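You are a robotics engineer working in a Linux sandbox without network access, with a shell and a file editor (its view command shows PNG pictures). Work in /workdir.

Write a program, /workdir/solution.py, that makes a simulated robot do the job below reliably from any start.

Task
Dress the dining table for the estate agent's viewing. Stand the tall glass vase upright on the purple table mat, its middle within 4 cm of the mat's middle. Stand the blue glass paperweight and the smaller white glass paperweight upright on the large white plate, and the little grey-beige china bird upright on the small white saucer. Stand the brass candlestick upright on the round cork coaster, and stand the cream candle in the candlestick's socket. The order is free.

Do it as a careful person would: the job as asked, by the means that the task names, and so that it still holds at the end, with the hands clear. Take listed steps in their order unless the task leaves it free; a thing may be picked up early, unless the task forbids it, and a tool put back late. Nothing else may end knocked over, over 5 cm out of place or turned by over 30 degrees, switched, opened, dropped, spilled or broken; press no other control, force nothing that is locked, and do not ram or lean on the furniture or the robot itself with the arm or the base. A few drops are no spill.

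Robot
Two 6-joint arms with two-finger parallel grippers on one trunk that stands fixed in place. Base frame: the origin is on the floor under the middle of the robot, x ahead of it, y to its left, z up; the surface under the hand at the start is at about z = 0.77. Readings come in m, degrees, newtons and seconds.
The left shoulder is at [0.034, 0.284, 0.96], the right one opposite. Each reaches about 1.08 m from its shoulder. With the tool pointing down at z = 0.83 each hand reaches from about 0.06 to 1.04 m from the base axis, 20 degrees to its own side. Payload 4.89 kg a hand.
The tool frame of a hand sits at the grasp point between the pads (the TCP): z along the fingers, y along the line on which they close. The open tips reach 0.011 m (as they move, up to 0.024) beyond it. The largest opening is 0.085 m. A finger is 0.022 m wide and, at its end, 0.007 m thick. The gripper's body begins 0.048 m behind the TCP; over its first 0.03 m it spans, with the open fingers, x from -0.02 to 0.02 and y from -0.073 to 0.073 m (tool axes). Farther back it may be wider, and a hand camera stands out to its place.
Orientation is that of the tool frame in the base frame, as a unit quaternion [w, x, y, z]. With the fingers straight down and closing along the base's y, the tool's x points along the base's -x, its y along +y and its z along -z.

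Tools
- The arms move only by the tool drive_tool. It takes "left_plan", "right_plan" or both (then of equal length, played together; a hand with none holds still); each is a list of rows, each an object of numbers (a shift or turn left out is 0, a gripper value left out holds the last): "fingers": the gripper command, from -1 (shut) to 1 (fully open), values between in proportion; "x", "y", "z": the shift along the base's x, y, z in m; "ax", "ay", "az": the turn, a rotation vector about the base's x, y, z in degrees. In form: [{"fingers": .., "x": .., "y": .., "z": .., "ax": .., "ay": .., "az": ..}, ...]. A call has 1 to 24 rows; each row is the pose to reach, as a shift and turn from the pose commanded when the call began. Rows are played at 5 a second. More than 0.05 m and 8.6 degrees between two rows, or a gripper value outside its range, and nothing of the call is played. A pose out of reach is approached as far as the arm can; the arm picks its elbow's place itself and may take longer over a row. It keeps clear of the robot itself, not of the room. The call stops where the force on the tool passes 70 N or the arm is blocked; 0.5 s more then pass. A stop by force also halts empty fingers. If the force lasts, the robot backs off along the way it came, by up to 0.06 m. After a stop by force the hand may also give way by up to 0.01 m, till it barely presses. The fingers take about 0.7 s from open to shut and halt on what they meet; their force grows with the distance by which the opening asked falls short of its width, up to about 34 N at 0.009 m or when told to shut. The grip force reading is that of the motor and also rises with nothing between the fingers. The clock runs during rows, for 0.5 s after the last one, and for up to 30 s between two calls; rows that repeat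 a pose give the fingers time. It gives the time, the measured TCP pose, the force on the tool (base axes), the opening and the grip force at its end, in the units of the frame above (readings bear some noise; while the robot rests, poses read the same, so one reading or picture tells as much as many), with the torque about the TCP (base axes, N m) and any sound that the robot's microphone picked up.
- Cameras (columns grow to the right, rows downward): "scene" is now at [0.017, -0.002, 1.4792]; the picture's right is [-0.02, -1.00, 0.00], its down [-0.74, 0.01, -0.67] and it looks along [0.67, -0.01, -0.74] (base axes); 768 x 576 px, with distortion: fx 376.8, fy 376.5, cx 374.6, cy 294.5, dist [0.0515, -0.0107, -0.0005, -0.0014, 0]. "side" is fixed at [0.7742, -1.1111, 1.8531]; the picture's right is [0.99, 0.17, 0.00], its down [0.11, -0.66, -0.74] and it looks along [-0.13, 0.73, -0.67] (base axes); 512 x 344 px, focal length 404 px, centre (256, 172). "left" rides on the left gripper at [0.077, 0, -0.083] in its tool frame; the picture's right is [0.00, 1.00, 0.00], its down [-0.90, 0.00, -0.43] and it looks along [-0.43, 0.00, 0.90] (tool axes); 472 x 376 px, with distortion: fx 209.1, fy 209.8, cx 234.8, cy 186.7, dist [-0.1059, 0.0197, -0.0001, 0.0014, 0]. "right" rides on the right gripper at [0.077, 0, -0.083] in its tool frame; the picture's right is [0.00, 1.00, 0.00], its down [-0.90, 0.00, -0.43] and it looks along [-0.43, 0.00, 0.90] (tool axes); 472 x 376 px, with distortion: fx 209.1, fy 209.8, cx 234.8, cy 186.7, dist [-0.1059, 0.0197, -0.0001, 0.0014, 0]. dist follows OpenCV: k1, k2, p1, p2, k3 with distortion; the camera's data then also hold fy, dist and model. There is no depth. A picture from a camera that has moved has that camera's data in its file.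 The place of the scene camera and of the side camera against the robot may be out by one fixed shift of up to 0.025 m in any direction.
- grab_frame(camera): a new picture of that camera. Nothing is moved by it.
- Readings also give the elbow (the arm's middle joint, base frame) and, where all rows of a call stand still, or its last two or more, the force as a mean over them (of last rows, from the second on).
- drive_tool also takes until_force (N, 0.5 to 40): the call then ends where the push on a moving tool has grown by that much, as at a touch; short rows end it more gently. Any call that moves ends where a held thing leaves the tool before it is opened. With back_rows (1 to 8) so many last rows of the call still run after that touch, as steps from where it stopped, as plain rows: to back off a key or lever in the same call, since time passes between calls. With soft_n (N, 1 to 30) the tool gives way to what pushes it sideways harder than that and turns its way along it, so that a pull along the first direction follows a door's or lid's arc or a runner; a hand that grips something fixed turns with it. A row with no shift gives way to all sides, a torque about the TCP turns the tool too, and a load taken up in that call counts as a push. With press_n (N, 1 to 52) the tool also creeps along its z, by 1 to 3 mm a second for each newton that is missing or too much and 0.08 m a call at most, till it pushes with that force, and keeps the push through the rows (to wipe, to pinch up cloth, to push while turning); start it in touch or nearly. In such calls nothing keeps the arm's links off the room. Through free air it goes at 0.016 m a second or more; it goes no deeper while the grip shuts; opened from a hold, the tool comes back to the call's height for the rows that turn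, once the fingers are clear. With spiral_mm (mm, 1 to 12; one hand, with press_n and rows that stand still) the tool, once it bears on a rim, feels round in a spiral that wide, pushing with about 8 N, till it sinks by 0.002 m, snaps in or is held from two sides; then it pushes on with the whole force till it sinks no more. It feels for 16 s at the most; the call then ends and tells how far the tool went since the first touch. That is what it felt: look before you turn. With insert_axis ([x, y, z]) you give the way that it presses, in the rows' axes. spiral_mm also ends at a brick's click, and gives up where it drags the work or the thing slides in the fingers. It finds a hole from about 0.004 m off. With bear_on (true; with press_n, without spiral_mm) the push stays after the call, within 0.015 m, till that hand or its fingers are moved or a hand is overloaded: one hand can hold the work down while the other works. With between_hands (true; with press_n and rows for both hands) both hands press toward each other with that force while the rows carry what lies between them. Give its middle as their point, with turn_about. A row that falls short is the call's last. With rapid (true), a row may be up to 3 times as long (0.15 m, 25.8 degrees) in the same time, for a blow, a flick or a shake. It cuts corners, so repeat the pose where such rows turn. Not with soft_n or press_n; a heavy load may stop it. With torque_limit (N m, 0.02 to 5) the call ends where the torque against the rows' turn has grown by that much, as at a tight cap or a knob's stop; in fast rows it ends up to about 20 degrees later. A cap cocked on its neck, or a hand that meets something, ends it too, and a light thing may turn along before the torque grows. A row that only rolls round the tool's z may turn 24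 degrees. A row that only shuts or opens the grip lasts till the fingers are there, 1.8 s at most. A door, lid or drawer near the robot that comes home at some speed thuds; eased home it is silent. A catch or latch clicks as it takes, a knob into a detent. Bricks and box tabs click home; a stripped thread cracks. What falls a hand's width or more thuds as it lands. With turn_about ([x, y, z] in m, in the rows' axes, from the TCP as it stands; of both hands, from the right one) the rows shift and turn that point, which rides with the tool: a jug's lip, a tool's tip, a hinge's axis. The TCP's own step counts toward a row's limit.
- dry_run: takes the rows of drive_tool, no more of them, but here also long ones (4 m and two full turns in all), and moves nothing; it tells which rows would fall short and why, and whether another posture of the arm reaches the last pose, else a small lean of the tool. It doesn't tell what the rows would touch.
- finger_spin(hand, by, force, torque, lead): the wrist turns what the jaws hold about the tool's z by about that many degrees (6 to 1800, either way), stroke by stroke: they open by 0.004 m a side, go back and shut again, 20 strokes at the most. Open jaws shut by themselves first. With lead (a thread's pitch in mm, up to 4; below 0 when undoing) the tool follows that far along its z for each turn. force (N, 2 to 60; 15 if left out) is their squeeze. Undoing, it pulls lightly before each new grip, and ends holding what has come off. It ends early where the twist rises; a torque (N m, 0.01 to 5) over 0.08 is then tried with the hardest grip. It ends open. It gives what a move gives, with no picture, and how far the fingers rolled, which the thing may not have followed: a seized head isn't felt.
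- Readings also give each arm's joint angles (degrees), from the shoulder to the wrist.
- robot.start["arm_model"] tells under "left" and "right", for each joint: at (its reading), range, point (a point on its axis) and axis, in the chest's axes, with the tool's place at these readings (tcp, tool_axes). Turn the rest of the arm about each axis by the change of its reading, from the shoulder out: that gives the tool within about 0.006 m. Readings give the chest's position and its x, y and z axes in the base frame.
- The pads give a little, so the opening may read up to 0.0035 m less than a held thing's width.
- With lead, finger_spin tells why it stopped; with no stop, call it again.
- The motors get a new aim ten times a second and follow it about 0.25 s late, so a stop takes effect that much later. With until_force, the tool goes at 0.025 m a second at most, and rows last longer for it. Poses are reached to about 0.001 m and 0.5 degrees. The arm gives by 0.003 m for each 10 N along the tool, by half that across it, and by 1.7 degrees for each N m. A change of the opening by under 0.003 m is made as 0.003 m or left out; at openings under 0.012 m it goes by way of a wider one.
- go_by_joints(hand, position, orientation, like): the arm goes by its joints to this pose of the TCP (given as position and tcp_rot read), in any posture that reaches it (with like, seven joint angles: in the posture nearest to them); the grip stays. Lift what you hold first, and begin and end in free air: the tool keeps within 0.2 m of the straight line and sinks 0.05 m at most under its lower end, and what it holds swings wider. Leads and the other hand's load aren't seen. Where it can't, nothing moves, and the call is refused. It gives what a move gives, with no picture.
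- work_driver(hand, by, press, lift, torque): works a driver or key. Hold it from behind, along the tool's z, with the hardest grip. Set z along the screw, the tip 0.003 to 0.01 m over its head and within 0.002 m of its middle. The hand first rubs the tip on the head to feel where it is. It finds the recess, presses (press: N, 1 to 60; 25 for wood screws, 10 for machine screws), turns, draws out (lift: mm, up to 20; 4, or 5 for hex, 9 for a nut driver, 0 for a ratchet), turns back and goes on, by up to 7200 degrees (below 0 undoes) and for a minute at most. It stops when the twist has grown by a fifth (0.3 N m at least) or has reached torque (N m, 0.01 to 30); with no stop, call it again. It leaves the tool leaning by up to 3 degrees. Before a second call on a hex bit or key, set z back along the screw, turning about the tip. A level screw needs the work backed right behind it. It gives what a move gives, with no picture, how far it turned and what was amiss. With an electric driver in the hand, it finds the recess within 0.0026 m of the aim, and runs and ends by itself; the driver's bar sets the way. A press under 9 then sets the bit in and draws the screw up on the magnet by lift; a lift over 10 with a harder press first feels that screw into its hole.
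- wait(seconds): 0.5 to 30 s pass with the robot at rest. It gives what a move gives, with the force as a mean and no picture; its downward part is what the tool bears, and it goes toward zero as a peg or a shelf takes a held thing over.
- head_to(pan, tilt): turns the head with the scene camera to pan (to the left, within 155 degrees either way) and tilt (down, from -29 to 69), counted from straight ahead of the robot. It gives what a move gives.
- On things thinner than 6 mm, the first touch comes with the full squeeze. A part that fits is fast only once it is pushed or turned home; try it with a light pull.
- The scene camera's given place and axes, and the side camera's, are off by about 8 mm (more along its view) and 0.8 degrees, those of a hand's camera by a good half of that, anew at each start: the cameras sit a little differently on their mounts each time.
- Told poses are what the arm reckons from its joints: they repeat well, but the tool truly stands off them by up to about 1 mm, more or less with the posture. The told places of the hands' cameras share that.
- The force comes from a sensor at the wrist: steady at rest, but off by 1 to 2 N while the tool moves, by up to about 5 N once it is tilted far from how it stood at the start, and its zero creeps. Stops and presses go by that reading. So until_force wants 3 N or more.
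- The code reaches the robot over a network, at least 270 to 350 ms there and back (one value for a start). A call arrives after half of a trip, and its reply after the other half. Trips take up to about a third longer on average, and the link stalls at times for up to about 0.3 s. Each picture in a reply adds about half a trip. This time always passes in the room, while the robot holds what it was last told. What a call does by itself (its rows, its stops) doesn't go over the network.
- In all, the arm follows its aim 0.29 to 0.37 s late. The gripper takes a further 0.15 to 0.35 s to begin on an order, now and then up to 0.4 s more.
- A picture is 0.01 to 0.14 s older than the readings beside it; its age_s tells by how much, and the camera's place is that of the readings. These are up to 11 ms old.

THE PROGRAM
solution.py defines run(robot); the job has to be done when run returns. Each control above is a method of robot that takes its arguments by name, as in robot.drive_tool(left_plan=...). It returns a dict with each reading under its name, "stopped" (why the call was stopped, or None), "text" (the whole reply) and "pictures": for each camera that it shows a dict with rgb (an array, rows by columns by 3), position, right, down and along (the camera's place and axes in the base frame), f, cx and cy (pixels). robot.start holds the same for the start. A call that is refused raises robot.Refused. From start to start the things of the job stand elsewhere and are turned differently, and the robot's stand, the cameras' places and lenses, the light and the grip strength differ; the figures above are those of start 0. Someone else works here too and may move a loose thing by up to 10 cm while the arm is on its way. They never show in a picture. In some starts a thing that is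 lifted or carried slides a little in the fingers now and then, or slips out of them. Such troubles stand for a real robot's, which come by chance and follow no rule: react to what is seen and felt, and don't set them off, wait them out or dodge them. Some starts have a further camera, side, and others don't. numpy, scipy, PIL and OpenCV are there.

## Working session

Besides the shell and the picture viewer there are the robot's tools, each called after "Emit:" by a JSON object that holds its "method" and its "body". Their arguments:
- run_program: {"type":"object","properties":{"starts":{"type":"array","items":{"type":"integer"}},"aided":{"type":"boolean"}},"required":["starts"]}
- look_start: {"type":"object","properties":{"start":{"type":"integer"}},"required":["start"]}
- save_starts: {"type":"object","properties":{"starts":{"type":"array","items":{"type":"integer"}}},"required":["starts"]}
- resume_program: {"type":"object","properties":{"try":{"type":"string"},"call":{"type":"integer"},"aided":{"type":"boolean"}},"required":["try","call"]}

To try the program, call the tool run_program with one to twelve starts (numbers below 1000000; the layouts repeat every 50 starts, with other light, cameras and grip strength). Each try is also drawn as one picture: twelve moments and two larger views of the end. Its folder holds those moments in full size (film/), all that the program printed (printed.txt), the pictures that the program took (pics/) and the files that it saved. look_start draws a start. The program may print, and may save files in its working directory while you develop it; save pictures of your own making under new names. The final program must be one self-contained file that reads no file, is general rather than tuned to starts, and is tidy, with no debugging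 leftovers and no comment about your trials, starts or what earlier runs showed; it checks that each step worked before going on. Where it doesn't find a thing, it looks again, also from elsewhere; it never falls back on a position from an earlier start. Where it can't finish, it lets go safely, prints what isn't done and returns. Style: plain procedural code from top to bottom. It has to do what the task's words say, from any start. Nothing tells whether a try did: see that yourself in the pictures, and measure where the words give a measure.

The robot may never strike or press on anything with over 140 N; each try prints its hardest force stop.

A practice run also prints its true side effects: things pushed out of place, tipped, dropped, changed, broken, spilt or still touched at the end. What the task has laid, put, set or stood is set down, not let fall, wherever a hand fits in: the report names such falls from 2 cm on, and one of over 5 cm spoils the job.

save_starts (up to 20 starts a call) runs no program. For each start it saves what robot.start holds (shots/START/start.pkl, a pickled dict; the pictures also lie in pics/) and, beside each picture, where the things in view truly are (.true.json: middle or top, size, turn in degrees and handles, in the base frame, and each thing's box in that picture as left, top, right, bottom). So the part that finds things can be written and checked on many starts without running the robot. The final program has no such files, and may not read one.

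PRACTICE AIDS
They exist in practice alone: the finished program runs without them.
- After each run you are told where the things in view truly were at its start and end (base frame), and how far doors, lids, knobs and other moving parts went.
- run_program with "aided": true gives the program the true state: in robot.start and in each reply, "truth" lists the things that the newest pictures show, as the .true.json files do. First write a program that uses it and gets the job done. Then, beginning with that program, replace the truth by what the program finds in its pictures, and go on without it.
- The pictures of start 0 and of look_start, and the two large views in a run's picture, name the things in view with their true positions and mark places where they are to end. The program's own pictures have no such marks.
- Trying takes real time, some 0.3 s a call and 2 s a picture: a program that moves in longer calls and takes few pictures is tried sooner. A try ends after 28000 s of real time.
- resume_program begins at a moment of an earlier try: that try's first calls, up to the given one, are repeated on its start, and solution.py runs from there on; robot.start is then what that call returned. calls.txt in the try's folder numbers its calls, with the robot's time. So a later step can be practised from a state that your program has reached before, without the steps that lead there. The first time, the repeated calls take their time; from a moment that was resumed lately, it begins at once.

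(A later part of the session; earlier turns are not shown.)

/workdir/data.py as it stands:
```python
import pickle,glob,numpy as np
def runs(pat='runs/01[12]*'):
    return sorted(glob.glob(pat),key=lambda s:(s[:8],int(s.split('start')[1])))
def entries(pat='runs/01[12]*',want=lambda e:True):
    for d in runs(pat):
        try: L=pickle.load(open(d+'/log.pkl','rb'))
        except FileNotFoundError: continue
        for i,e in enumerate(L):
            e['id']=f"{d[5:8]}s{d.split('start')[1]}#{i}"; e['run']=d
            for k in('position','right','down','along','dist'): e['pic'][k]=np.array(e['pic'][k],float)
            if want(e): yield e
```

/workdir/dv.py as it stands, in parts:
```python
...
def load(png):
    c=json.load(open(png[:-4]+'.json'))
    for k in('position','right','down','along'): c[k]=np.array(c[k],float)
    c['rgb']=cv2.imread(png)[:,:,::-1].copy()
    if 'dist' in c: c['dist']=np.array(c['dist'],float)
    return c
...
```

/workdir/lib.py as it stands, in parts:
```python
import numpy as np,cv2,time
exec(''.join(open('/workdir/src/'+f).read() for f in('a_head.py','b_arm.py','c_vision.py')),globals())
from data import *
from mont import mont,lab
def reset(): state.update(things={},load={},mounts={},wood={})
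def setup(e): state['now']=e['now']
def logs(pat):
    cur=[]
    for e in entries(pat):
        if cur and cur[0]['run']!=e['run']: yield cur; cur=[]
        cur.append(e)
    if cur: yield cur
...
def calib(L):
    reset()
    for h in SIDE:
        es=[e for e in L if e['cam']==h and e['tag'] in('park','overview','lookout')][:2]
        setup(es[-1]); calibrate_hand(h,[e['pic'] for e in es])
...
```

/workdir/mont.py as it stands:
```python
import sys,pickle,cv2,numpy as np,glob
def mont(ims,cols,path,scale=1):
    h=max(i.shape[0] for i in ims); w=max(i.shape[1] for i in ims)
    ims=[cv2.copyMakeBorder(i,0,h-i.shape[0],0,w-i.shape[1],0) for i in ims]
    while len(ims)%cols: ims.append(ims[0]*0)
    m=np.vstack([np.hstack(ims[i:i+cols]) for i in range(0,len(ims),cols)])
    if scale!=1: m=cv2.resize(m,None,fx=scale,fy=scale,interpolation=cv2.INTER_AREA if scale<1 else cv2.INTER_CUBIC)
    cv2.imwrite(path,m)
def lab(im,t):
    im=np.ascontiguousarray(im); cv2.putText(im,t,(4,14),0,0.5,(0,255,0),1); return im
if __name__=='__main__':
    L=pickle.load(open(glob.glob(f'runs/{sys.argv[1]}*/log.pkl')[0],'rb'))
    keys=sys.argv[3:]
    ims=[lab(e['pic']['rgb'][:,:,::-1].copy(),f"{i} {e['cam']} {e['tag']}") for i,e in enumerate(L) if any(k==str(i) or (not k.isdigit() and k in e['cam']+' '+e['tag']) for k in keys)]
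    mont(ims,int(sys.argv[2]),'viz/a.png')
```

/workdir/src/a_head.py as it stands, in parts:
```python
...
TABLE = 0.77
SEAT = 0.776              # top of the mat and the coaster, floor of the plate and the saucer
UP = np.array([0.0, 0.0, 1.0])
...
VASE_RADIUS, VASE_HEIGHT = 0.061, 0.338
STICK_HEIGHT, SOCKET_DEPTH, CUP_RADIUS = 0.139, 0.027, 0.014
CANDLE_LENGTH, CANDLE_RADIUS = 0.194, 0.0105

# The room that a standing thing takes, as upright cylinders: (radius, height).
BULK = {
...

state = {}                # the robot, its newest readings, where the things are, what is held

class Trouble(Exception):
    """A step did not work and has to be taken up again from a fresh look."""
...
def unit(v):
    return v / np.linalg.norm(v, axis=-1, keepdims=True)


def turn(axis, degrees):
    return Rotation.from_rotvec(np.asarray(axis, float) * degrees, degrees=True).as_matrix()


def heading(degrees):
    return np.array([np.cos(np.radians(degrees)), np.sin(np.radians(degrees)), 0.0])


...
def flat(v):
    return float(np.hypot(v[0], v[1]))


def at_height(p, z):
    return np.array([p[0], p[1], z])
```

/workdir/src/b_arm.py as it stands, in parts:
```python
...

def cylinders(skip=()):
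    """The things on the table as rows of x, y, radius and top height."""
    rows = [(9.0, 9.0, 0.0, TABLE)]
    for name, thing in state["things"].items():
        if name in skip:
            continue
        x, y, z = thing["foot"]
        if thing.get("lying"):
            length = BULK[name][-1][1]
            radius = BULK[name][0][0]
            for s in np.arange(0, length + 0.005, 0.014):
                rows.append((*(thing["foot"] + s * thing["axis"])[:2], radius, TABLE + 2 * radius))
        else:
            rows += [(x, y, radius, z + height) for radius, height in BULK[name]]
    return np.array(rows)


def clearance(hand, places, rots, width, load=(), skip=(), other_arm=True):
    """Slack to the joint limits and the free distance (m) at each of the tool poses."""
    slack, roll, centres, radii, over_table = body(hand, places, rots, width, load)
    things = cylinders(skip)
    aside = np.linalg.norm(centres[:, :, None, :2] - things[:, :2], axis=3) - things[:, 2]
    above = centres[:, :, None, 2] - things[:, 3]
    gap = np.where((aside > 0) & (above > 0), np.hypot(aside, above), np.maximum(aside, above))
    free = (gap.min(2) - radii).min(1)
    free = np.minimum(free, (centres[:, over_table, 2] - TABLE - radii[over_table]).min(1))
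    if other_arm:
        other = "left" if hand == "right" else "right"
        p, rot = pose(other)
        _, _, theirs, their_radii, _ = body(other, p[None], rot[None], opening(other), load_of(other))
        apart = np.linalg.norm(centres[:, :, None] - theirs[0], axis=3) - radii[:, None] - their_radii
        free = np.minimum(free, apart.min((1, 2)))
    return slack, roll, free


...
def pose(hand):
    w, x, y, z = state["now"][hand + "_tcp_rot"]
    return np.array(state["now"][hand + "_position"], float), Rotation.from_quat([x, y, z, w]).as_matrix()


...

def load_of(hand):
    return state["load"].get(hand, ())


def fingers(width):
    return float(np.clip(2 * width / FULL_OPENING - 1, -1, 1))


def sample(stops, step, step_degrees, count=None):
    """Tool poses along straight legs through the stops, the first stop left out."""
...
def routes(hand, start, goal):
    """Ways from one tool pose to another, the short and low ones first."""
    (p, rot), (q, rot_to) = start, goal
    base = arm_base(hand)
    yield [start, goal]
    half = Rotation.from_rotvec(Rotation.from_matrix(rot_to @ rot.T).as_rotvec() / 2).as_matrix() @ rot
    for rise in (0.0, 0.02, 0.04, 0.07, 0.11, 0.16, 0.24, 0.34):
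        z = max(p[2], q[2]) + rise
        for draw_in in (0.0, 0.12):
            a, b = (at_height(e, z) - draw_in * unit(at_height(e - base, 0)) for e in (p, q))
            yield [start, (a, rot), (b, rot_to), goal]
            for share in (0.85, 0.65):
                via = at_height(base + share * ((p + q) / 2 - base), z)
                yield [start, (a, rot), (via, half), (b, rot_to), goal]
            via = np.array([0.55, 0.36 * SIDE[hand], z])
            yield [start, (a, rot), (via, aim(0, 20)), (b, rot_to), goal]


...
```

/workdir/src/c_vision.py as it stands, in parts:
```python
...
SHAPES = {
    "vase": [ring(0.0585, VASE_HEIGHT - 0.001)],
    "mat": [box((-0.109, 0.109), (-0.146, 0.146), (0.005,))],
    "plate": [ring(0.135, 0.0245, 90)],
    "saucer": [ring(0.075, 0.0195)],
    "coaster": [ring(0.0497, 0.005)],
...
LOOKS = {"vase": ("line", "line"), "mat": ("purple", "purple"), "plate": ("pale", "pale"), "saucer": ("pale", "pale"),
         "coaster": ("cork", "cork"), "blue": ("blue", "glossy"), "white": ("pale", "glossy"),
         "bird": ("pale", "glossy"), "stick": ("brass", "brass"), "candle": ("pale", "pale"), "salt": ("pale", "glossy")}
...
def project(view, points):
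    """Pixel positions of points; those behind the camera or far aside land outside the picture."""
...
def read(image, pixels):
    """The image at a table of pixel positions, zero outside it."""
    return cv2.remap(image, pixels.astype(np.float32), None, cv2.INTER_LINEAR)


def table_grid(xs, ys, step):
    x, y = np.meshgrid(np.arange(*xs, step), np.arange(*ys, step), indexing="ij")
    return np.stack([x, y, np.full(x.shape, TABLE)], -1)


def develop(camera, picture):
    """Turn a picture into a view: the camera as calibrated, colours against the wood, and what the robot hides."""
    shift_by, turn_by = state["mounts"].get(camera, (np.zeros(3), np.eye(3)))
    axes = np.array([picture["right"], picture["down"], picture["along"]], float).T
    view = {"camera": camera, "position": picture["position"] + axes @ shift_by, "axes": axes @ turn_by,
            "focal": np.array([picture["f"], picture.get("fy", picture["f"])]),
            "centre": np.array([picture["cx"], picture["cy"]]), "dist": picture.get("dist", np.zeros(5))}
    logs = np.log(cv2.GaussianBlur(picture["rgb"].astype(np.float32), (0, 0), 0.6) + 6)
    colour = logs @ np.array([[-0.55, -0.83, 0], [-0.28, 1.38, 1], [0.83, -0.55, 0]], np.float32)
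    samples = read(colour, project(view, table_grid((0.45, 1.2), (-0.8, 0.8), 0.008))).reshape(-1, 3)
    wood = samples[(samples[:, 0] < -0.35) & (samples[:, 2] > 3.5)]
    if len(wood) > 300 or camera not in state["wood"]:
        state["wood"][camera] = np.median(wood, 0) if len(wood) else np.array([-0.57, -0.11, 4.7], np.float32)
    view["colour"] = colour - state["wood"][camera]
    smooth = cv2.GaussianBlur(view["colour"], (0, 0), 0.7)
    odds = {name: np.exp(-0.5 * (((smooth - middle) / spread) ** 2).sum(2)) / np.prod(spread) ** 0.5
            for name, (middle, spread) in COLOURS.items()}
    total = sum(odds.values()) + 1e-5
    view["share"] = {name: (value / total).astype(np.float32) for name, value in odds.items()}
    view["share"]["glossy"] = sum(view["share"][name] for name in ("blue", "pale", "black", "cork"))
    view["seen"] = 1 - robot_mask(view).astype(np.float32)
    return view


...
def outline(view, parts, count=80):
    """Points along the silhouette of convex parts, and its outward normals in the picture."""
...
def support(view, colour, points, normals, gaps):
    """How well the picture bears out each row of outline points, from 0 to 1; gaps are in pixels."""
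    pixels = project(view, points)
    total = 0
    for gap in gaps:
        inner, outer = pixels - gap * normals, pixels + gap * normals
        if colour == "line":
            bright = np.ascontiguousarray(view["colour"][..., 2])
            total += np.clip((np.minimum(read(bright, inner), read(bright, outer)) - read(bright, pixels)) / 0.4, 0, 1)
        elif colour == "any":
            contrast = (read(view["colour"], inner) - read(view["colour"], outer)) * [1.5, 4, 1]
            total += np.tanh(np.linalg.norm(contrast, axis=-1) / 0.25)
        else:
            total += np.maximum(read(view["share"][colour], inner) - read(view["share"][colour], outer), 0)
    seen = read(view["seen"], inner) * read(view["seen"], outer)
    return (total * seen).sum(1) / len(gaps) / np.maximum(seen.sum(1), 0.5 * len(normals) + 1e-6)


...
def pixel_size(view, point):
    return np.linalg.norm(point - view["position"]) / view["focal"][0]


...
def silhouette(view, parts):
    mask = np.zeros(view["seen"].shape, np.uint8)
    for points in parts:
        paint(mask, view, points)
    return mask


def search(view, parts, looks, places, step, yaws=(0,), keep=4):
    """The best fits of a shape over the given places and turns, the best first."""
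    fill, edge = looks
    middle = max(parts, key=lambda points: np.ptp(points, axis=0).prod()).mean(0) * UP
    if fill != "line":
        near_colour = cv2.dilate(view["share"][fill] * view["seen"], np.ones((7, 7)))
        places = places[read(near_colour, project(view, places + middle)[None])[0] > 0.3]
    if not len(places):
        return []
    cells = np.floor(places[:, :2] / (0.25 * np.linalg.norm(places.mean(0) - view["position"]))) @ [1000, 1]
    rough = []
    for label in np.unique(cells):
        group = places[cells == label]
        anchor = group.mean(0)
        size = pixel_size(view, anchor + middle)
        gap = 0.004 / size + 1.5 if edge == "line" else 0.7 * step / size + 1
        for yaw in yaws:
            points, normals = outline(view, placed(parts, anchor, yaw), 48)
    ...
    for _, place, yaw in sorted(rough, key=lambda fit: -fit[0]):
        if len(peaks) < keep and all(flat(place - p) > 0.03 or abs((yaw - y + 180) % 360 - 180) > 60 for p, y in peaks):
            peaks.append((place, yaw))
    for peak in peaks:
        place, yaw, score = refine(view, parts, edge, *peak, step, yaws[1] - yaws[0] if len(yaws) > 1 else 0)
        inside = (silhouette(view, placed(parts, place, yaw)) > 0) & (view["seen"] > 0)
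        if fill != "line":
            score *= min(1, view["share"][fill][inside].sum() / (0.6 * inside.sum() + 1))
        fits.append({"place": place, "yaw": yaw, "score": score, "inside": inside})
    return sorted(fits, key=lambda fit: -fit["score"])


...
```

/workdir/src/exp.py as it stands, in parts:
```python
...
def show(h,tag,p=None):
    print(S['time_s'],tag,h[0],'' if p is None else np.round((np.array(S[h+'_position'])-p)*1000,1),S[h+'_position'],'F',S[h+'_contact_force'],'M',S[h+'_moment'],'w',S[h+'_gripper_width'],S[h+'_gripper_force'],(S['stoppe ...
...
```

View /workdir/viz/a.png

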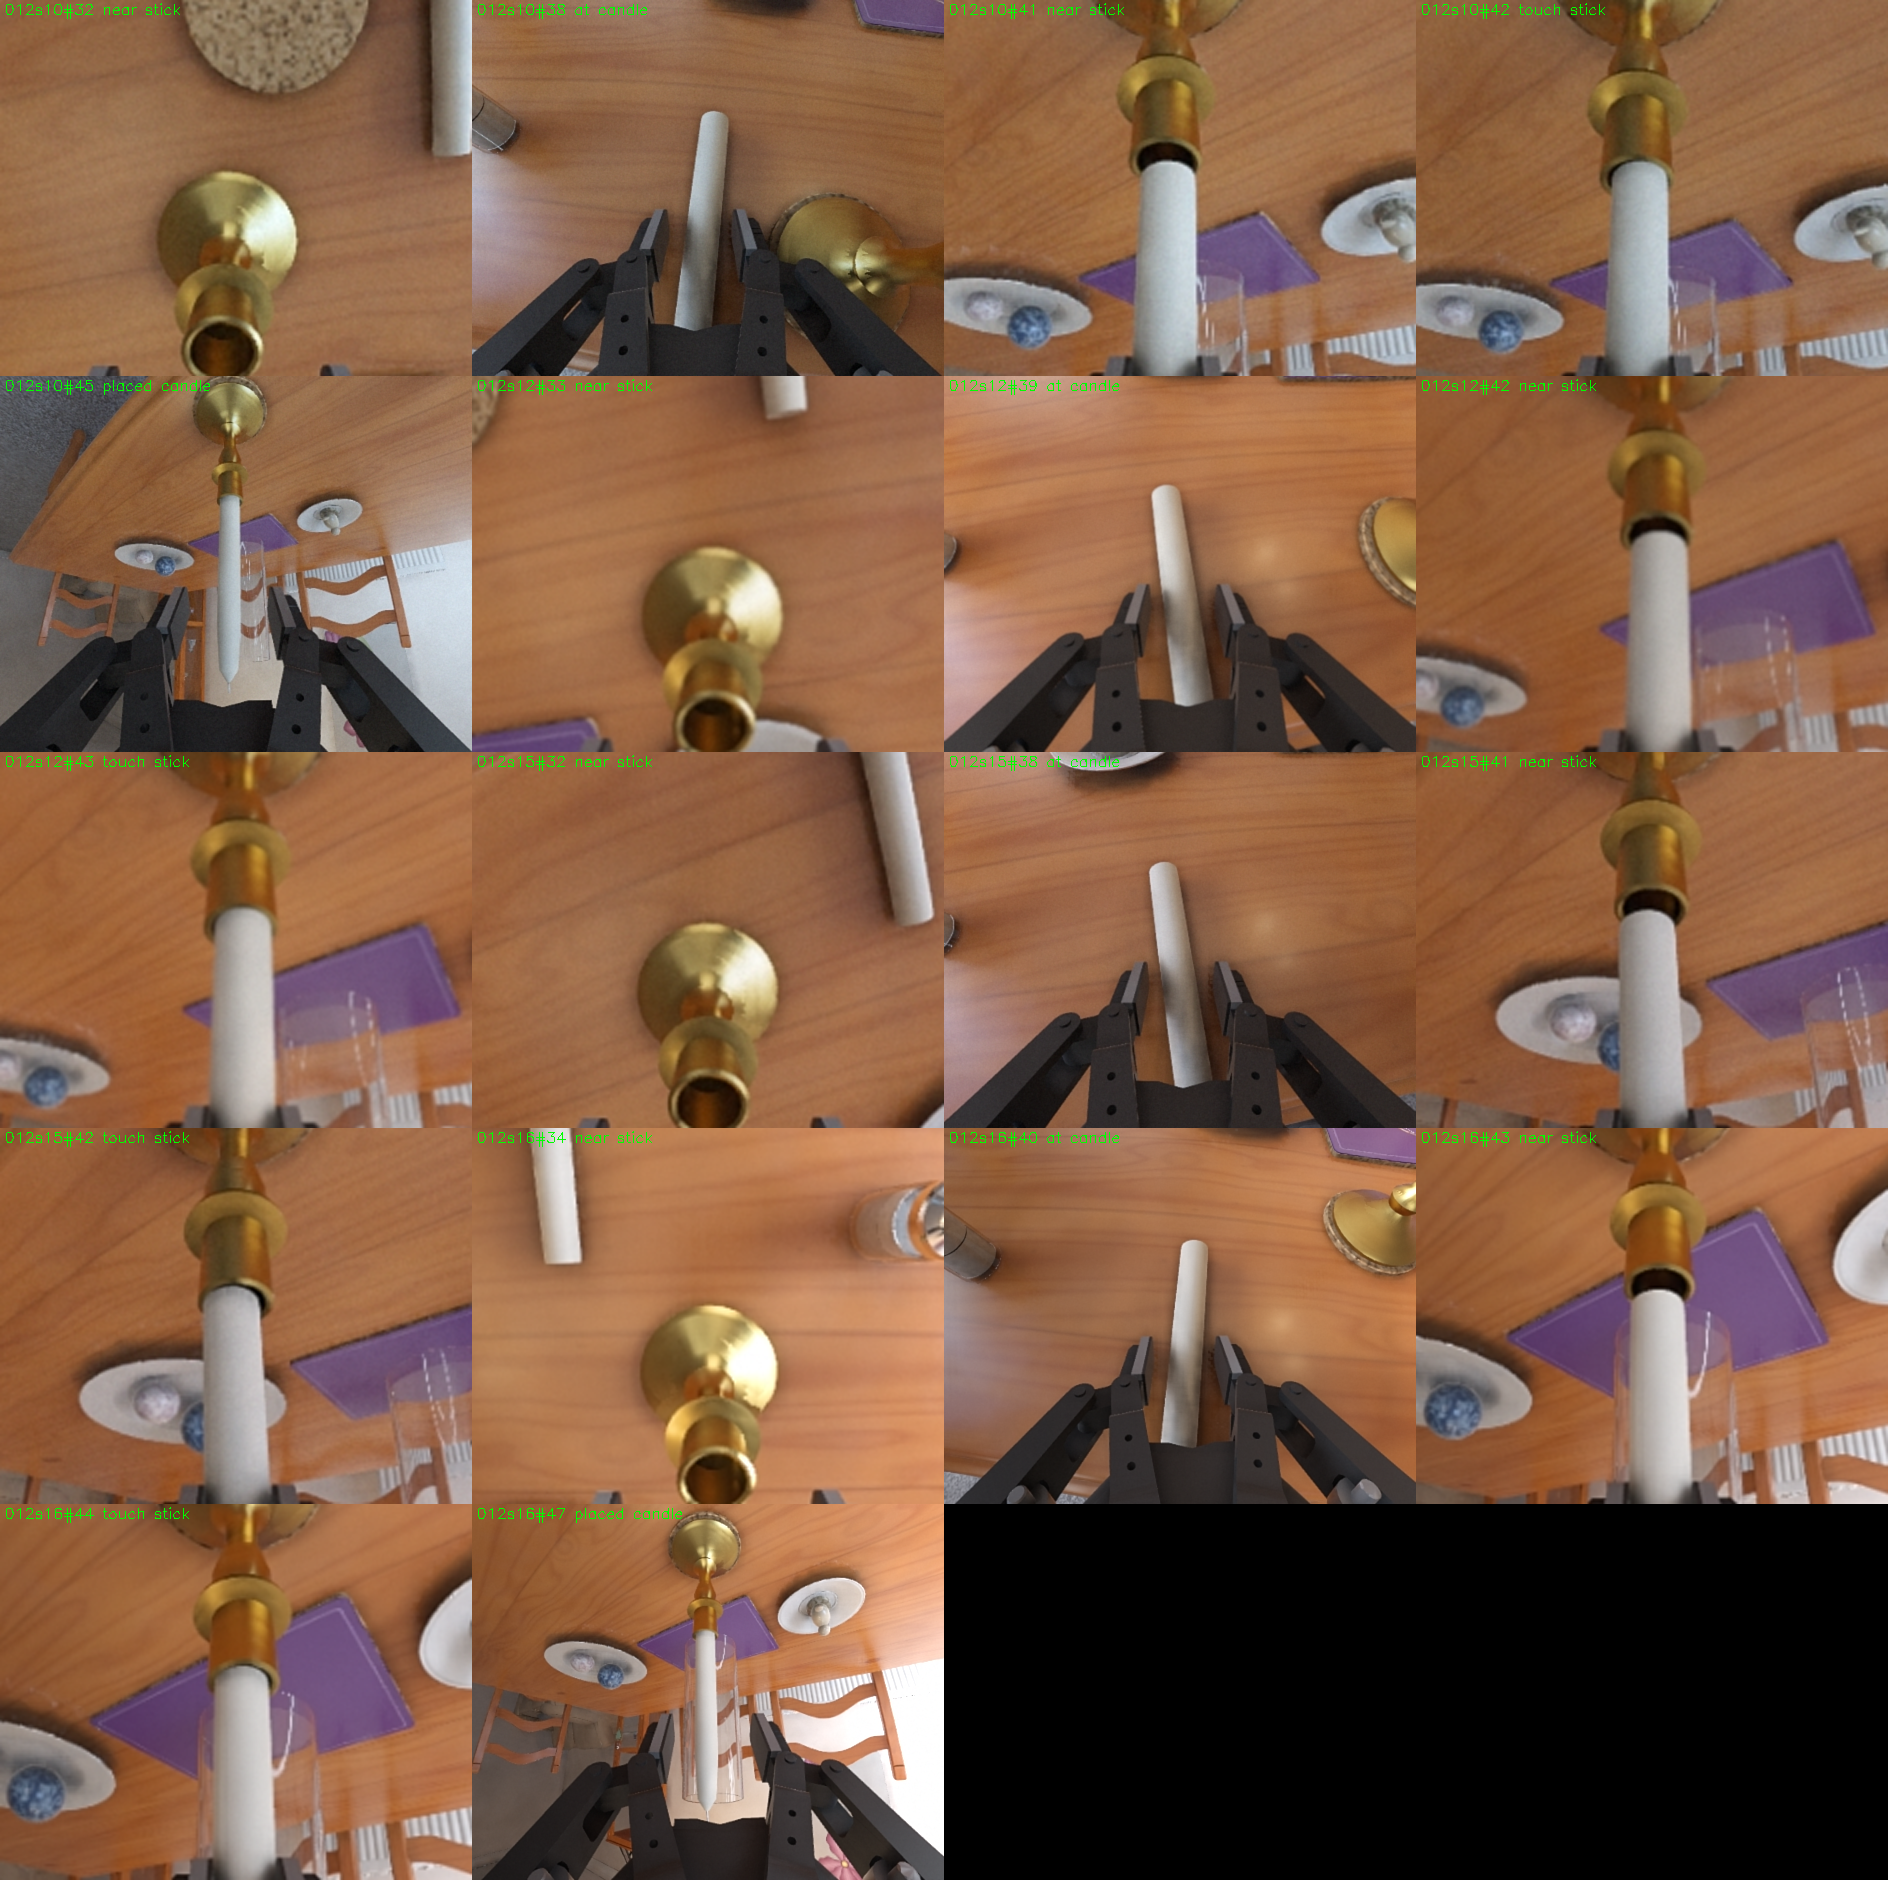

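```bash
cd /workdir && python3 - <<'E'
import re
s=open('src/a_head.py').read()
old=s[s.index('# The room that a standing thing takes'):s.index('state = {}')]
new='''# What things are stood on, with the radius within which they stand at the height SEAT.
SUPPORTS = {"mat": 0.13, "plate": 0.09, "saucer": 0.05, "coaster": 0.05}

# The room that a standing thing takes, as upright cylinders: (radius, height).
BULK = {
    "vase": [(VASE_RADIUS, VASE_HEIGHT)],
    "blue": [(0.038, 0.055), (0.028, 0.071)],
    "white": [(0.03, 0.046)],
    "bird": [(0.032, 0.053), (0.05, 0.04)],
    "stick": [(0.045, 0.014), (0.028, 0.025), (0.02, STICK_HEIGHT)],
    "salt": [(0.02, 0.088)],
    "candle": [(CANDLE_RADIUS, CANDLE_LENGTH)],
}
# The raised rims of the china: (inner radius, outer radius, height).
RIMS = {"plate": (0.085, 0.137, 0.025), "saucer": (0.05, 0.076, 0.02)}

'''
s=s.replace(old,new)
open('src/a_head.py','w').write(s)

s=open('src/b_arm.py').read()
old=s[s.index('def cylinders'):s.index('def clearance')]
new='''def lying(thing):
    return thing["rot"][2, 2] < 0.7


def cylinders(skip=()):
    """The things on the table as rows of x, y, radius and top height."""
    rows = [(9.0, 9.0, 0.0, TABLE)]
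    for name, thing in state["things"].items():
        foot = thing["foot"]
        if name in RIMS:
            inner, outer, height = RIMS[name]
            rows += [(*(foot + (inner + outer) / 2 * heading(a))[:2], (outer - inner) / 2, TABLE + height)
                     for a in range(0, 360, 15)]
        elif name in BULK and name not in skip and lying(thing):
            for radius, length in BULK[name]:
                spots = foot + np.arange(0, length + 0.005, 0.012)[:, None] * thing["rot"][:, 2]
                rows += [(x, y, radius, z + radius) for x, y, z in spots]
        elif name in BULK and name not in skip:
            rows += [(*foot[:2], radius, foot[2] + height) for radius, height in BULK[name]]
    return np.array(rows)


'''
s=s.replace(old,new)
s=s.replace('''def load_of(hand):
    return state["load"].get(hand, ())
''','''def load_of(hand):
    return state["held"][hand]["spheres"] if hand in state["held"] else ()


def held_thing(hand):
    """Where the thing in this hand is now."""
    (p, rot), held = pose(hand), state["held"][hand]
    return {"foot": p + rot @ held["foot"], "rot": rot @ held["rot"]}
''')
s=s.replace('''    for rise in (0.0, 0.02, 0.04, 0.07, 0.11, 0.16, 0.24, 0.34):
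        z = max(p[2], q[2]) + rise
''','''    across = np.cross(UP, unit(at_height(q - p, 0) + 1e-9))
    for rise in (0.0, 0.02, 0.04, 0.07, 0.11, 0.16, 0.24, 0.34):
        z = max(p[2], q[2]) + rise
        if hand in state["held"] and rise < 0.03:
            for aside in (0.04, -0.04, 0.08, -0.08, 0.12, -0.12, 0.17, -0.17):
                for first, last in ((0.3, 0.7), (0.0, 0.7), (0.3, 1.0), (0.0, 1.0)):
                    a, b = (at_height(p + share * (q - p), z) + aside * across for share in (first, last))
                    if min(a[0], b[0]) > min(p[0], q[0], state["edge"] + 0.07) - 0.001:
                        yield [start, (at_height(p, z), rot), (a, rot), (b, rot_to), (at_height(q, z), rot_to), goal]
''')
open('src/b_arm.py','w').write(s)

s=open('src/c_vision.py').read()
s=s.replace('''            bright = np.ascontiguousarray(view["colour"][..., 2])
            total += np.clip((np.minimum(read(bright, inner), read(bright, outer)) - read(bright, pixels)) / 0.4, 0, 1)
        elif colour == "any":
            contrast = (read(view["colour"], inner) - read(view["colour"], outer)) * [1.5, 4, 1]
            total += np.tanh(np.linalg.norm(contrast, axis=-1) / 0.25)
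''','''            darker = np.minimum(read(view["bright"], inner), read(view["bright"], outer)) - read(view["bright"], pixels)
            total += np.clip(darker / min(0.4, 0.12 * (gap - 1.5)), 0, 1)
''')
s=s.replace('''    smooth = cv2.GaussianBlur(view["colour"], (0, 0), 0.7)
''','''    view["bright"] = view["colour"][..., 2].copy()
    smooth = cv2.GaussianBlur(view["colour"], (0, 0), 0.7)
''')
s=s.replace('''    return cv2.remap(image, pixels.astype(np.float32), None, cv2.INTER_LINEAR)
''','''    return cv2.remap(image, pixels.astype(np.float32), None, cv2.INTER_LINEAR)
''')
s=s.replace('''        fits.append({"place": place, "yaw": yaw, "score": score, "inside": inside})
    return sorted(fits, key=lambda fit: -fit["score"])''','''        fits.append((score, place, yaw))
    return sorted(fits, key=lambda fit: -fit[0])''')
s=s.replace('''        places = places[read(near_colour, project(view, places + middle)[None])[0] > 0.3]
    if not len(places):''','''        places = places[read(near_colour, project(view, places + middle)[None])[0] > 0.3]
    else:
        places = places[read(view["seen"], project(view, places + middle)[None])[0] > 0]
    if not len(places):''')
open('src/c_vision.py','w').write(s)
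E
cat > src/d_find.py <<'E'


# ---------------------------------------------------------------- finding the things

# In the order in which they are sought: the least score that counts as a find, and the step between the turns tried.
SOUGHT = {"plate": (0.45, 0), "saucer": (0.5, 0), "blue": (0.4, 0), "stick": (0.45, 0), "coaster": (0.45, 0),
          "vase": (0.28, 0), "mat": (0.4, 6), "candle": (0.55, 6), "bird": (0.42, 30), "salt": (0.5, 0),
          "white": (0.42, 0)}
TABLE_MIDDLE = np.array([0.8, 0.0, TABLE])


def take_picture(camera):
    return state["robot"].grab_frame(camera=camera)["pictures"][camera]


def look(camera):
    return develop(camera, take_picture(camera))


def parts_of(name, thing):
    return [thing["foot"] + points @ thing["rot"].T for points in SHAPES[name]]


def middle_of(name, thing):
    return thing["foot"] + (CANDLE_LENGTH / 2 if name == "candle" else 0) * thing["rot"][:, 2]


def isolate(view, name):
    """A copy of the view in which the other things are blanked out and bare china counts as background."""
    others = {**state["things"], **{held["name"]: held_thing(hand) for hand, held in state["held"].items()}}
    others.pop(name, None)
    seen, share = view["seen"].copy(), dict(view["share"])
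    for other in sorted(others, key=lambda other: other in SUPPORTS):
        parts = parts_of(other, others[other])
        if other == "vase":
            seen *= 1 - 0.55 * silhouette(view, [np.r_[parts[0], parts[0] - VASE_HEIGHT * UP]])
            continue
        mask = cv2.dilate(silhouette(view, parts), np.ones((5, 5))) > 0
        if other not in SUPPORTS or name in SUPPORTS:
            seen[mask] = 0
            continue
        china = mask & (view["share"]["pale"] > 0.5) & (seen > 0)
        if other in RIMS and name != "vase" and china.sum() > 50:
            tint = cv2.GaussianBlur(view["colour"], (0, 0), 1.0) - np.median(view["colour"][china], 0)
            unlike = 1 - np.exp(-0.5 * ((tint / [0.08, 0.03, 0.7]) ** 2).sum(2, dtype=np.float32))
            for colour in set(LOOKS[name]):
                share[colour] = np.where(mask, share[colour] * unlike, share[colour])
    return {**view, "seen": seen, "share": share}


def in_sight(view, name, thing):
    """The share of the thing's outline that this view would show."""
    points, _ = outline(view, parts_of(name, thing))
    return float(read(view["seen"], project(view, points)[None]).mean()) if len(points) else 0.0


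def candidates(view, name, centre, reach, yaw=None):
    """Poses within reach of a centre, and near a turn if one is given, in which the thing fits the view."""
    step = 0.004 if name == "vase" else 0.007
    places = table_grid(*[(c - reach, c + reach + step / 2) for c in centre[:2]], step).reshape(-1, 3)
    places = places[(places[:, 0] > state["edge"]) & (places[:, 0] < 1.25) & (np.abs(places[:, 1]) < 0.85)]
    for other, radius in SUPPORTS.items():
        if other in state["things"] and name not in SUPPORTS:
            places[np.linalg.norm(places - state["things"][other]["foot"], axis=1) < radius, 2] = SEAT
    rest, offset = np.eye(3), np.zeros(3)
    if name == "candle":
        rest, offset = turn([0, 1, 0], 90), np.array([-CANDLE_LENGTH / 2, 0, CANDLE_RADIUS])
    yaw_step = SOUGHT[name][1]
    yaws = np.arange(0, 180 if name == "mat" else 360, yaw_step or 360)
    if yaw is not None and yaw_step:
        yaws = yaw + yaw_step * np.arange(-1, 2)
    parts = [offset + points @ rest.T for points in SHAPES[name]]
    fits = []
    for batch in np.array_split(places, len(places) // 30000 + 1) if len(places) else ():
        fits += search(view, parts, LOOKS[name], batch, step, yaws, keep=4 if reach > 0.05 else 2)
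    return [{"foot": place + turn(UP, yaw) @ offset, "rot": turn(UP, yaw) @ rest, "yaw": yaw, "score": score}
            for score, place, yaw in sorted(fits, key=lambda fit: -fit[0])]


def weigh(views, name, guess, reach=0.02):
    """Check a guess in all the views that would show it: the best fit with their mean score, or None if none does."""
    fits, weights = [], []
    for view in views:
        weight = in_sight(view, name, guess)
        if weight > 0.3:
            found = candidates(view, name, middle_of(name, guess), reach, guess["yaw"])
            fits.append(found[0] if found else {**guess, "score": 0.0})
            weights.append(weight / pixel_size(view, middle_of(name, guess)))
    if not fits:
        return None
    scores = np.array([fit["score"] for fit in fits])
    return {**fits[int(np.argmax(scores * weights))], "score": float(np.average(scores, weights=weights))}


def find(views, name, centre=TABLE_MIDDLE, reach=0.85):
    """Seek a thing around a centre, or on the whole table: its pose, or None."""
    views = [isolate(view, name) for view in views]
    guesses = [fit for view in views for fit in candidates(view, name, centre, reach)[:3]]
    if len(views) > 1:
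        guesses = [weigh(views, name, guess) for guess in guesses if guess["score"] > 0.7 * SOUGHT[name][0]]
    best = max((guess for guess in guesses if guess), key=lambda guess: guess["score"], default=None)
    return best if best and best["score"] > SOUGHT[name][0] else None


def follow(views, name, reach=0.13):
    """Bring a known thing's pose up to date, also if it has been moved; returns how far its foot is from before."""
    old = state["things"][name]
    new = weigh([isolate(view, name) for view in views], name, old)
    if new is None or new["score"] < 1.4 * SOUGHT[name][0]:
        wider = find(views, name, middle_of(name, old), reach)
        if wider and (new is None or wider["score"] > new["score"] + 0.05):
            new = wider
    if new is None or new["score"] < SOUGHT[name][0]:
        raise Trouble(f"the {name} is not to be seen where it was")
    state["things"][name] = new
    return flat(new["foot"] - old["foot"])


def table_edge(view):
    """Where the table's near edge is."""
    grid = table_grid((0.3, 0.7), (-0.4, 0.4), 0.005)
    pixels = project(view, grid)
    seen = read(view["seen"], pixels)
    wood = (read(view["share"]["wood"], pixels) * seen).sum(1) / (seen.sum(1) + 1)
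    return float(grid[np.argmax(wood > 0.5), 0, 0])


def calibrate_scene(scene, hand_views):
    """Find where the head camera really sits, from the things that the hands' cameras see as well."""
    pixels, points = [], []
    for name in ("plate", "saucer", "blue", "stick", "coaster", "vase"):
        rough = find([scene], name)
        exact = rough and find(hand_views, name, rough["foot"], 0.09)
        if exact:
            pixels.append(project(scene, np.concatenate(parts_of(name, rough)).mean(0)))
            points.append(np.concatenate(parts_of(name, exact)).mean(0))

    def misfit(mount):
        moved = {**scene, "position": scene["position"] + scene["axes"] @ mount[:3],
                 "axes": scene["axes"] @ turn(mount[3:], 1)}
        return np.r_[(project(moved, np.array(points)) - pixels).ravel(), mount[:3] / 0.02, mount[3:]]

    if points:
        mount = least_squares(misfit, np.zeros(6), loss="soft_l1", x_scale=[0.02] * 3 + [1] * 3).x
        state["mounts"]["scene"] = mount[:3], turn(mount[3:], 1)


def take_stock(views):
    """Confirm the things that are known, and seek the rest all over the table."""
    things = state["things"]
    for name in [name for name in SOUGHT if name in things]:
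        if name == "candle" and not lying(things[name]):
            continue
        fit = weigh([isolate(view, name) for view in views], name, things[name])
        if fit and fit["score"] < SOUGHT[name][0]:
            del things[name]
        elif fit and flat(fit["foot"] - things[name]["foot"]) > 0.012:
            things[name] = fit
    for name in SOUGHT:
        fit = name not in things and find(views, name)
        if fit:
            things[name] = fit
E
python3 - <<'E'
s=open('/workdir/lib.py').read()
s=s.replace("('a_head.py','b_arm.py','c_vision.py')","('a_head.py','b_arm.py','c_vision.py','d_find.py')").replace("load={},mounts={},wood={})","held={},mounts={},wood={},edge=0.4)")
s+='''
def truth_thing(n,t):
    c=np.array(t['centre'])
    if n=='candle' and t['tilt']>45:
        y=t['yaw']-90; return dict(foot=at_height(c-.097*heading(y),TABLE+CANDLE_RADIUS),rot=turn(UP,y)@turn([0,1,0],90),yaw=y)
    foot=at_height(c,t['foot_top_z'][0]); y={'bird':t['yaw'],'mat':t['yaw']+90}.get(n,0)
    if n=='bird': foot=foot+.009*heading(y)
    return dict(foot=foot,rot=turn(UP,y),yaw=y)
def view_of(e): setup(e); return develop(e['cam'],e['pic'])
'''
open('/workdir/lib.py','w').write(s)
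E
cat > t7.py <<'E'
from lib import *
import sys
for j,L in enumerate(logs('runs/01[12]*')):
    if j%2!=int(sys.argv[1]): continue
    calib(L); t0=time.time()
    sc=[e for e in L if e['tag']=='survey'][0]; hv=[view_of(e) for e in L if e['tag']=='overview']
    v=view_of(sc); state['edge']=table_edge(v)
    calibrate_scene(v,hv); v=view_of(sc); state['edge']=table_edge(v); t1=time.time()
    take_stock([v]+hv)
    out=[]
    for n in SOUGHT:
        th=state['things'].get(n); T=truth_thing(n,sc['truth'][n])
        out.append(f"{n[:3]} "+(f"{th['score']:.2f}/{flat(th['foot']-T['foot'])*1000:.0f}"+(f"/{(th['yaw']-T['yaw']+180)%360-180:.0f}" if SOUGHT[n][1] else '') if th else 'MISS'))
    print(L[0]['id'][3:-2],f"{t1-t0:.0f}s {time.time()-t1:.0f}s",*out,flush=True)
E
export OMP_NUM_THREADS=1; (python3 t7.py 0 > o0.txt 2>&1 & python3 t7.py 1 > o1.txt 2>&1; wait); cat o0.txt o1.txt
```

```text
Traceback (most recent call last):
  File "/workdir/t7.py", line 12, in <module>
    th=state['things'].get(n); T=truth_thing(n,sc['truth'][n])
                                               ~~~~~~~~~~~^^^
KeyError: 'salt'
s4 1s 3s pla 0.98/23 sau 0.93/34 blu 0.55/19 sti 0.81/33 coa 0.95/32 vas 0.52/27 mat 0.68/22/-180 can 0.98/34/1 bir 0.93/27/-2 sal 0.84/42 whi 0.79/21
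s6 1s 2s pla 0.99/18 sau 0.92/7 blu 0.61/32 sti 0.87/3 coa 0.96/5 vas 0.56/9 mat 0.86/10/179 can 0.97/6/-1 bir 0.95/8/-8 sal 0.86/15 whi 0.89/12
s8 1s 8s pla 0.99/1 sau 0.88/3 blu 0.65/1 sti 0.87/0 coa 0.94/1 vas 0.67/4 mat 0.88/4/-0 can 0.98/4/0 bir 0.95/2/2 sal 0.87/5 whi 0.66/6
s10 1s 8s pla 0.99/3 sau 0.91/4 blu 0.54/5 sti 0.92/3 coa 0.84/1 vas 0.52/3 mat 0.86/5/-0 can 0.89/184/-180 bir 0.86/4/-1 sal 0.55/1 whi 0.83/4
s12 1s 8s pla 0.99/2 sau 0.93/4 blu 0.67/4 sti 0.85/4 coa 0.95/5 vas 0.53/3 mat 0.89/3/-180 can 0.88/182/-180 bir 0.91/6/1 sal 0.55/8 whi 0.75/5
s14 1s 7s pla 0.99/3 sau 0.98/6 blu 0.54/7 sti 0.90/7 coa 0.95/7 vas 0.70/5 mat 0.93/12/180 can 0.97/9/-0 bir 0.93/7/-2 sal 0.75/8 whi 0.87/4
Traceback (most recent call last):
  File "/workdir/t7.py", line 12, in <module>
    th=state['things'].get(n); T=truth_thing(n,sc['truth'][n])
                                               ~~~~~~~~~~~^^^
KeyError: 'salt'
```

```bash
cd /workdir && sed -i "s/T=truth_thing(n,sc\['truth'\]\[n\])/T=truth_thing(n,[e['truth'][n] for e in L if n in e['truth']][0])/; s/runs\/01\[12\]/runs\/012/" t7.py && export OMP_NUM_THREADS=1; (python3 t7.py 0 > o0.txt 2>&1 & python3 t7.py 1 > o1.txt 2>&1; wait); cat o0.txt o1.txt
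```

```text
s7 1s 8s pla 0.99/1 sau 0.92/2 blu 0.72/3 sti 0.86/2 coa 0.96/3 vas 0.54/4 mat 0.86/2/-180 can 0.88/181/-180 bir 0.90/5/0 sal 0.57/5 whi 0.61/4
s9 1s 8s pla 0.99/2 sau 0.91/4 blu 0.70/5 sti 0.91/2 coa 0.91/2 vas 0.52/7 mat 0.89/3/180 can 0.87/187/-180 bir 0.71/2/-2 sal 0.58/3 whi 0.93/2
s11 1s 8s pla 0.99/2 sau 0.94/2 blu 0.85/1 sti 0.90/2 coa 0.96/2 vas 0.60/6 mat 0.90/4/0 can 0.97/6/0 bir 0.92/3/2 sal 0.75/5 whi 0.65/3
s13 2s 8s pla 0.94/2 sau 0.97/7 blu 0.64/4 sti 0.84/3 coa 0.95/5 vas 0.42/4 mat 0.92/2/-1 can 0.97/182/-180 bir 0.87/5/-1 sal 0.75/6 whi 0.78/6
s15 1s 7s pla 0.92/4 sau 0.98/3 blu 0.60/3 sti 0.90/1 coa 0.96/2 vas 0.61/3 mat 0.93/3/0 can 0.87/183/-180 bir 0.94/3/-1 sal 0.70/4 whi 0.77/3
s17 1s 7s pla 0.99/2 sau 0.99/4 blu 0.74/2 sti 0.86/4 coa 0.90/2 vas 0.58/6 mat 0.90/5/-0 can 0.84/186/-180 bir 0.91/1/-0 sal 0.56/5 whi 0.95/2
s8 1s 8s pla 0.99/1 sau 0.88/3 blu 0.65/1 sti 0.87/0 coa 0.94/1 vas 0.67/4 mat 0.88/4/-0 can 0.98/4/0 bir 0.95/2/2 sal 0.87/5 whi 0.66/6
s10 1s 8s pla 0.99/3 sau 0.91/4 blu 0.54/5 sti 0.92/3 coa 0.84/1 vas 0.52/3 mat 0.86/5/-0 can 0.89/184/-180 bir 0.86/4/-1 sal 0.55/1 whi 0.83/4
s12 1s 8s pla 0.99/2 sau 0.93/4 blu 0.67/4 sti 0.85/4 coa 0.95/5 vas 0.53/3 mat 0.89/3/-180 can 0.88/182/-180 bir 0.91/6/1 sal 0.55/8 whi 0.75/5
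s14 1s 7s pla 0.99/3 sau 0.98/6 blu 0.54/7 sti 0.90/7 coa 0.95/7 vas 0.70/5 mat 0.93/12/180 can 0.97/9/-0 bir 0.93/7/-2 sal 0.75/8 whi 0.87/4
s16 1s 8s pla 0.89/5 sau 0.88/7 blu 0.60/7 sti 0.85/4 coa 0.85/5 vas 0.46/6 mat 0.85/8/-0 can 0.99/2/0 bir 0.85/4/-1 sal 0.69/0 whi 0.80/4
s18 1s 6s pla 0.99/2 sau 0.96/2 blu 0.62/3 sti 0.90/1 coa 0.94/2 vas 0.49/4 mat 0.88/2/180 can 0.99/5/0 bir 0.92/2/-1 sal 0.71/5 whi 0.72/5
```

```bash
cd /workdir && python3 - <<'E'
s=open('src/d_find.py').read()
s=s.replace('''        yaws = yaw + yaw_step * np.arange(-1, 2)
''','''        yaws = [yaw + flip + k * yaw_step for flip in (0, 180) for k in (-1, 0, 1)]
''').replace("keep=4 if reach > 0.05 else 2)","keep=4 if reach > 0.05 else 3)")
open('src/d_find.py','w').write(s)
E
cat > t8.py <<'E'
from lib import *
import sys
rng=np.random.default_rng(0); res=[]
TARGET={'blue':'plate','white':'plate','bird':'saucer','stick':'coaster'}
for j,L in enumerate(logs('runs/012*')):
    if j%2!=int(sys.argv[1]): continue
    calib(L); known={}
    sc=[e for e in L if e['tag']=='survey'][0]; hv=[view_of(e) for e in L if e['tag']=='overview']
    v=view_of(sc); calibrate_scene(v,hv); state['edge']=table_edge(view_of(sc))
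    for e in L:
        known.update({n:truth_thing(n,t) for n,t in e['truth'].items()})
        w=e['tag'].split(); jobs=[]; held=None
        if w[0]=='vase' and w[1] in('far','near','placed'): jobs=['vase']
        elif w[0] in('pick','near','at','placed') and w[1] in SOUGHT and not(w[1]=='stick' and known['candle']['foot'][2]>.8) and e['tag']!='placed candle': jobs=[w[1]]
        elif w[0]=='over' and w[1] in TARGET and known['candle']['foot'][2]<.8: jobs=[TARGET[w[1]]]; held=w[1]
        elif w[0]=='end': jobs=['vase','blue','white','bird','stick','plate','saucer','mat']
        if not jobs: continue
        v=view_of(e)
        for n in jobs:
            state['things']={k:dict(t,foot=t['foot']+np.r_[rng.normal(0,.002,2),0]) for k,t in known.items()}
            state['things'][n]['foot']+=np.r_[rng.normal(0,.003,2),0]
            try: follow([v],n); th=state['things'][n]; r=(th['score'],flat(th['foot']-known[n]['foot']),(th['yaw']-known[n]['yaw']+180)%360-180)
            except Trouble: r=(0,np.nan,0)
            res.append((e['id'],e['tag'],n,*r))
pickle.dump(res,open(f'res{sys.argv[1]}.pkl','wb'))
E
cat > r8.py <<'E'
import pickle,numpy as np,collections
R=pickle.load(open('res0.pkl','rb'))+pickle.load(open('res1.pkl','rb')); G=collections.defaultdict(list)
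for r in R: G[r[1],r[2]].append(r)
for k,v in G.items():
    s=np.array([r[3] for r in v]); d=np.array([r[4] for r in v])*1000
    print(k,len(v),f"score min {s.min():.2f} med {np.median(s):.2f} err med {np.nanmedian(d):.1f} max {np.nanmax(d):.1f}",[(r[0][3:],round(r[3],2),round(r[4]*1000,1),round(r[5])) for r in v if not r[4]<(.004 if k[0]!='end' else .012)][:6])
E
export OMP_NUM_THREADS=1; (python3 t8.py 0 & python3 t8.py 1; wait); python3 r8.py
```

```text
('vase far', 'vase') 24 score min 0.62 med 0.69 err med 2.5 max 5.1 [('s13#5', 0.63, 5.1, 0), ('s10#6', 0.62, 4.2, 0)]
('vase near', 'vase') 24 score min 0.00 med 0.66 err med 1.7 max 4.8 [('s9#8', 0.76, 4.3, 0), ('s8#8', 0, nan, 0), ('s12#8', 0, nan, 0), ('s14#8', 0, nan, 0), ('s16#8', 0, nan, 0), ('s18#8', 0.78, 4.8, 0)]
('vase placed', 'vase') 12 score min 0.28 med 0.39 err med 6.7 max 20.9 [('s7#11', 0.43, 7.1, 0), ('s13#11', 0.43, 20.9, 0), ('s15#11', 0.35, 5.7, 0), ('s17#11', 0.48, 7.9, 0), ('s8#11', 0.3, 4.0, 0), ('s10#11', 0.38, 4.6, 0)]
('pick blue', 'blue') 12 score min 0.46 med 0.55 err med 3.0 max 5.3 [('s9#12', 0.46, 5.3, 0), ('s15#12', 0.52, 4.1, 0), ('s14#12', 0.55, 5.2, 0)]
('near blue', 'blue') 12 score min 0.45 med 0.53 err med 3.2 max 6.6 [('s9#13', 0.46, 6.6, 0), ('s8#13', 0.52, 4.3, 0), ('s14#13', 0.53, 5.3, 0), ('s18#13', 0.54, 6.1, 0)]
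('at blue', 'blue') 12 score min 0.46 med 0.60 err med 3.1 max 9.2 [('s7#14', 0.55, 5.8, 0), ('s9#14', 0.75, 9.2, 0), ('s15#14', 0.49, 5.1, 0), ('s10#14', 0.55, 4.4, 0), ('s18#14', 0.59, 7.1, 0)]
('over blue', 'plate') 10 score min 0.55 med 0.76 err med 1.2 max 3.1 []
('placed blue', 'blue') 10 score min 0.55 med 0.61 err med 2.1 max 2.6 []
('pick white', 'white') 10 score min 0.63 med 0.81 err med 1.2 max 1.8 []
('near white', 'white') 10 score min 0.61 med 0.81 err med 1.2 max 2.3 []
('at white', 'white') 10 score min 0.58 med 0.77 err med 1.1 max 3.1 []
('over white', 'plate') 10 score min 0.00 med 0.00 err med 0.5 max 1.3 [('s7#22', 0, nan, 0), ('s13#22', 0, nan, 0), ('s15#22', 0, nan, 0), ('s17#22', 0, nan, 0), ('s10#22', 0, nan, 0), ('s14#22', 0, nan, 0)]
('placed white', 'white') 10 score min 0.00 med 0.00 err med nan max nan [('s7#23', 0, nan, 0), ('s9#23', 0, nan, 0), ('s13#23', 0, nan, 0), ('s15#23', 0, nan, 0), ('s17#23', 0, nan, 0), ('s10#23', 0, nan, 0)]
('pick bird', 'bird') 12 score min 0.00 med 0.87 err med 1.0 max 13.0 [('s17#25', 0, nan, 0), ('s16#25', 0.66, 13.0, -1)]
('near bird', 'bird') 10 score min 0.00 med 0.91 err med 0.7 max 2.5 [('s17#26', 0, nan, 0)]
('at bird', 'bird') 10 score min 0.00 med 0.87 err med 0.8 max 1.9 [('s17#27', 0, nan, 0)]
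('over bird', 'saucer') 10 score min 0.00 med 0.43 err med 1.2 max 1.9 [('s9#29', 0, nan, 0), ('s15#29', 0, nan, 0), ('s17#29', 0, nan, 0), ('s10#29', 0, nan, 0), ('s16#31', 0, nan, 0)]
('placed bird', 'bird') 10 score min 0.00 med 0.00 err med 3.3 max 4.0 [('s9#30', 0, nan, 0), ('s15#30', 0, nan, 0), ('s17#30', 0, nan, 0), ('s10#30', 0, nan, 0), ('s14#30', 0, nan, 0), ('s16#32', 0, nan, 0)]
('pick stick', 'stick') 11 score min 0.78 med 0.86 err med 1.4 max 2.8 []
('near stick', 'stick') 10 score min 0.86 med 0.89 err med 1.1 max 2.8 []
('at stick', 'stick') 10 score min 0.00 med 0.90 err med 0.9 max 1.9 [('s7#33', 0, nan, 0), ('s16#35', 0, nan, 0)]
('over stick', 'coaster') 10 score min 0.00 med 0.55 err med 1.2 max 2.5 [('s13#35', 0, nan, 0), ('s12#36', 0, nan, 0), ('s16#37', 0, nan, 0)]
('placed stick', 'stick') 10 score min 0.76 med 0.82 err med 1.3 max 2.6 []
('pick candle', 'candle') 10 score min 0.84 med 0.93 err med 1.8 max 3.4 []
('at candle', 'candle') 10 score min 0.83 med 0.86 err med 2.9 max 186.8 [('s7#38', 0.85, 186.7, -180), ('s10#38', 0.86, 186.2, -180), ('s12#39', 0.87, 186.8, -180), ('s14#38', 0.87, 184.2, 180)]
('end', 'vase') 10 score min 0.33 med 0.47 err med 4.1 max 12.5 [('s18#45', 0.36, 12.5, 0)]
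('end', 'blue') 10 score min 0.66 med 0.69 err med 7.3 max 10.0 []
('end', 'white') 10 score min 0.00 med 0.00 err med 6.0 max 6.1 [('s7#46', 0, nan, 0), ('s9#46', 0, nan, 0), ('s15#44', 0, nan, 0), ('s17#46', 0, nan, 0), ('s10#46', 0, nan, 0), ('s12#45', 0, nan, 0)]
('end', 'bird') 10 score min 0.00 med 0.00 err med 75.5 max 146.7 [('s7#46', 0, nan, 0), ('s9#46', 0, nan, 0), ('s13#45', 0, nan, 0), ('s15#44', 0, nan, 0), ('s17#46', 0, nan, 0), ('s12#45', 0, nan, 0)]
('end', 'stick') 10 score min 0.85 med 0.88 err med 3.4 max 7.2 []
('end', 'plate') 10 score min 0.99 med 0.99 err med 2.4 max 3.6 []
('end', 'saucer') 10 score min 0.00 med 0.96 err med 2.4 max 6.3 [('s15#44', 0, nan, 0), ('s12#45', 0, nan, 0)]
('end', 'mat') 10 score min 0.85 med 0.94 err med 2.3 max 5.8 []/workdir/r8.py:6: RuntimeWarning: All-NaN slice encountered
  print(k,len(v),f"score min {s.min():.2f} med {np.median(s):.2f} err med {np.nanmedian(d):.1f} max {np.nanmax(d):.1f}",[(r[0][3:],round(r[3],2),round(r[4]*1000,1),round(r[5])) for r in v if not r[4]<(.004 if k[0]!='end' else .012)][:6])
```

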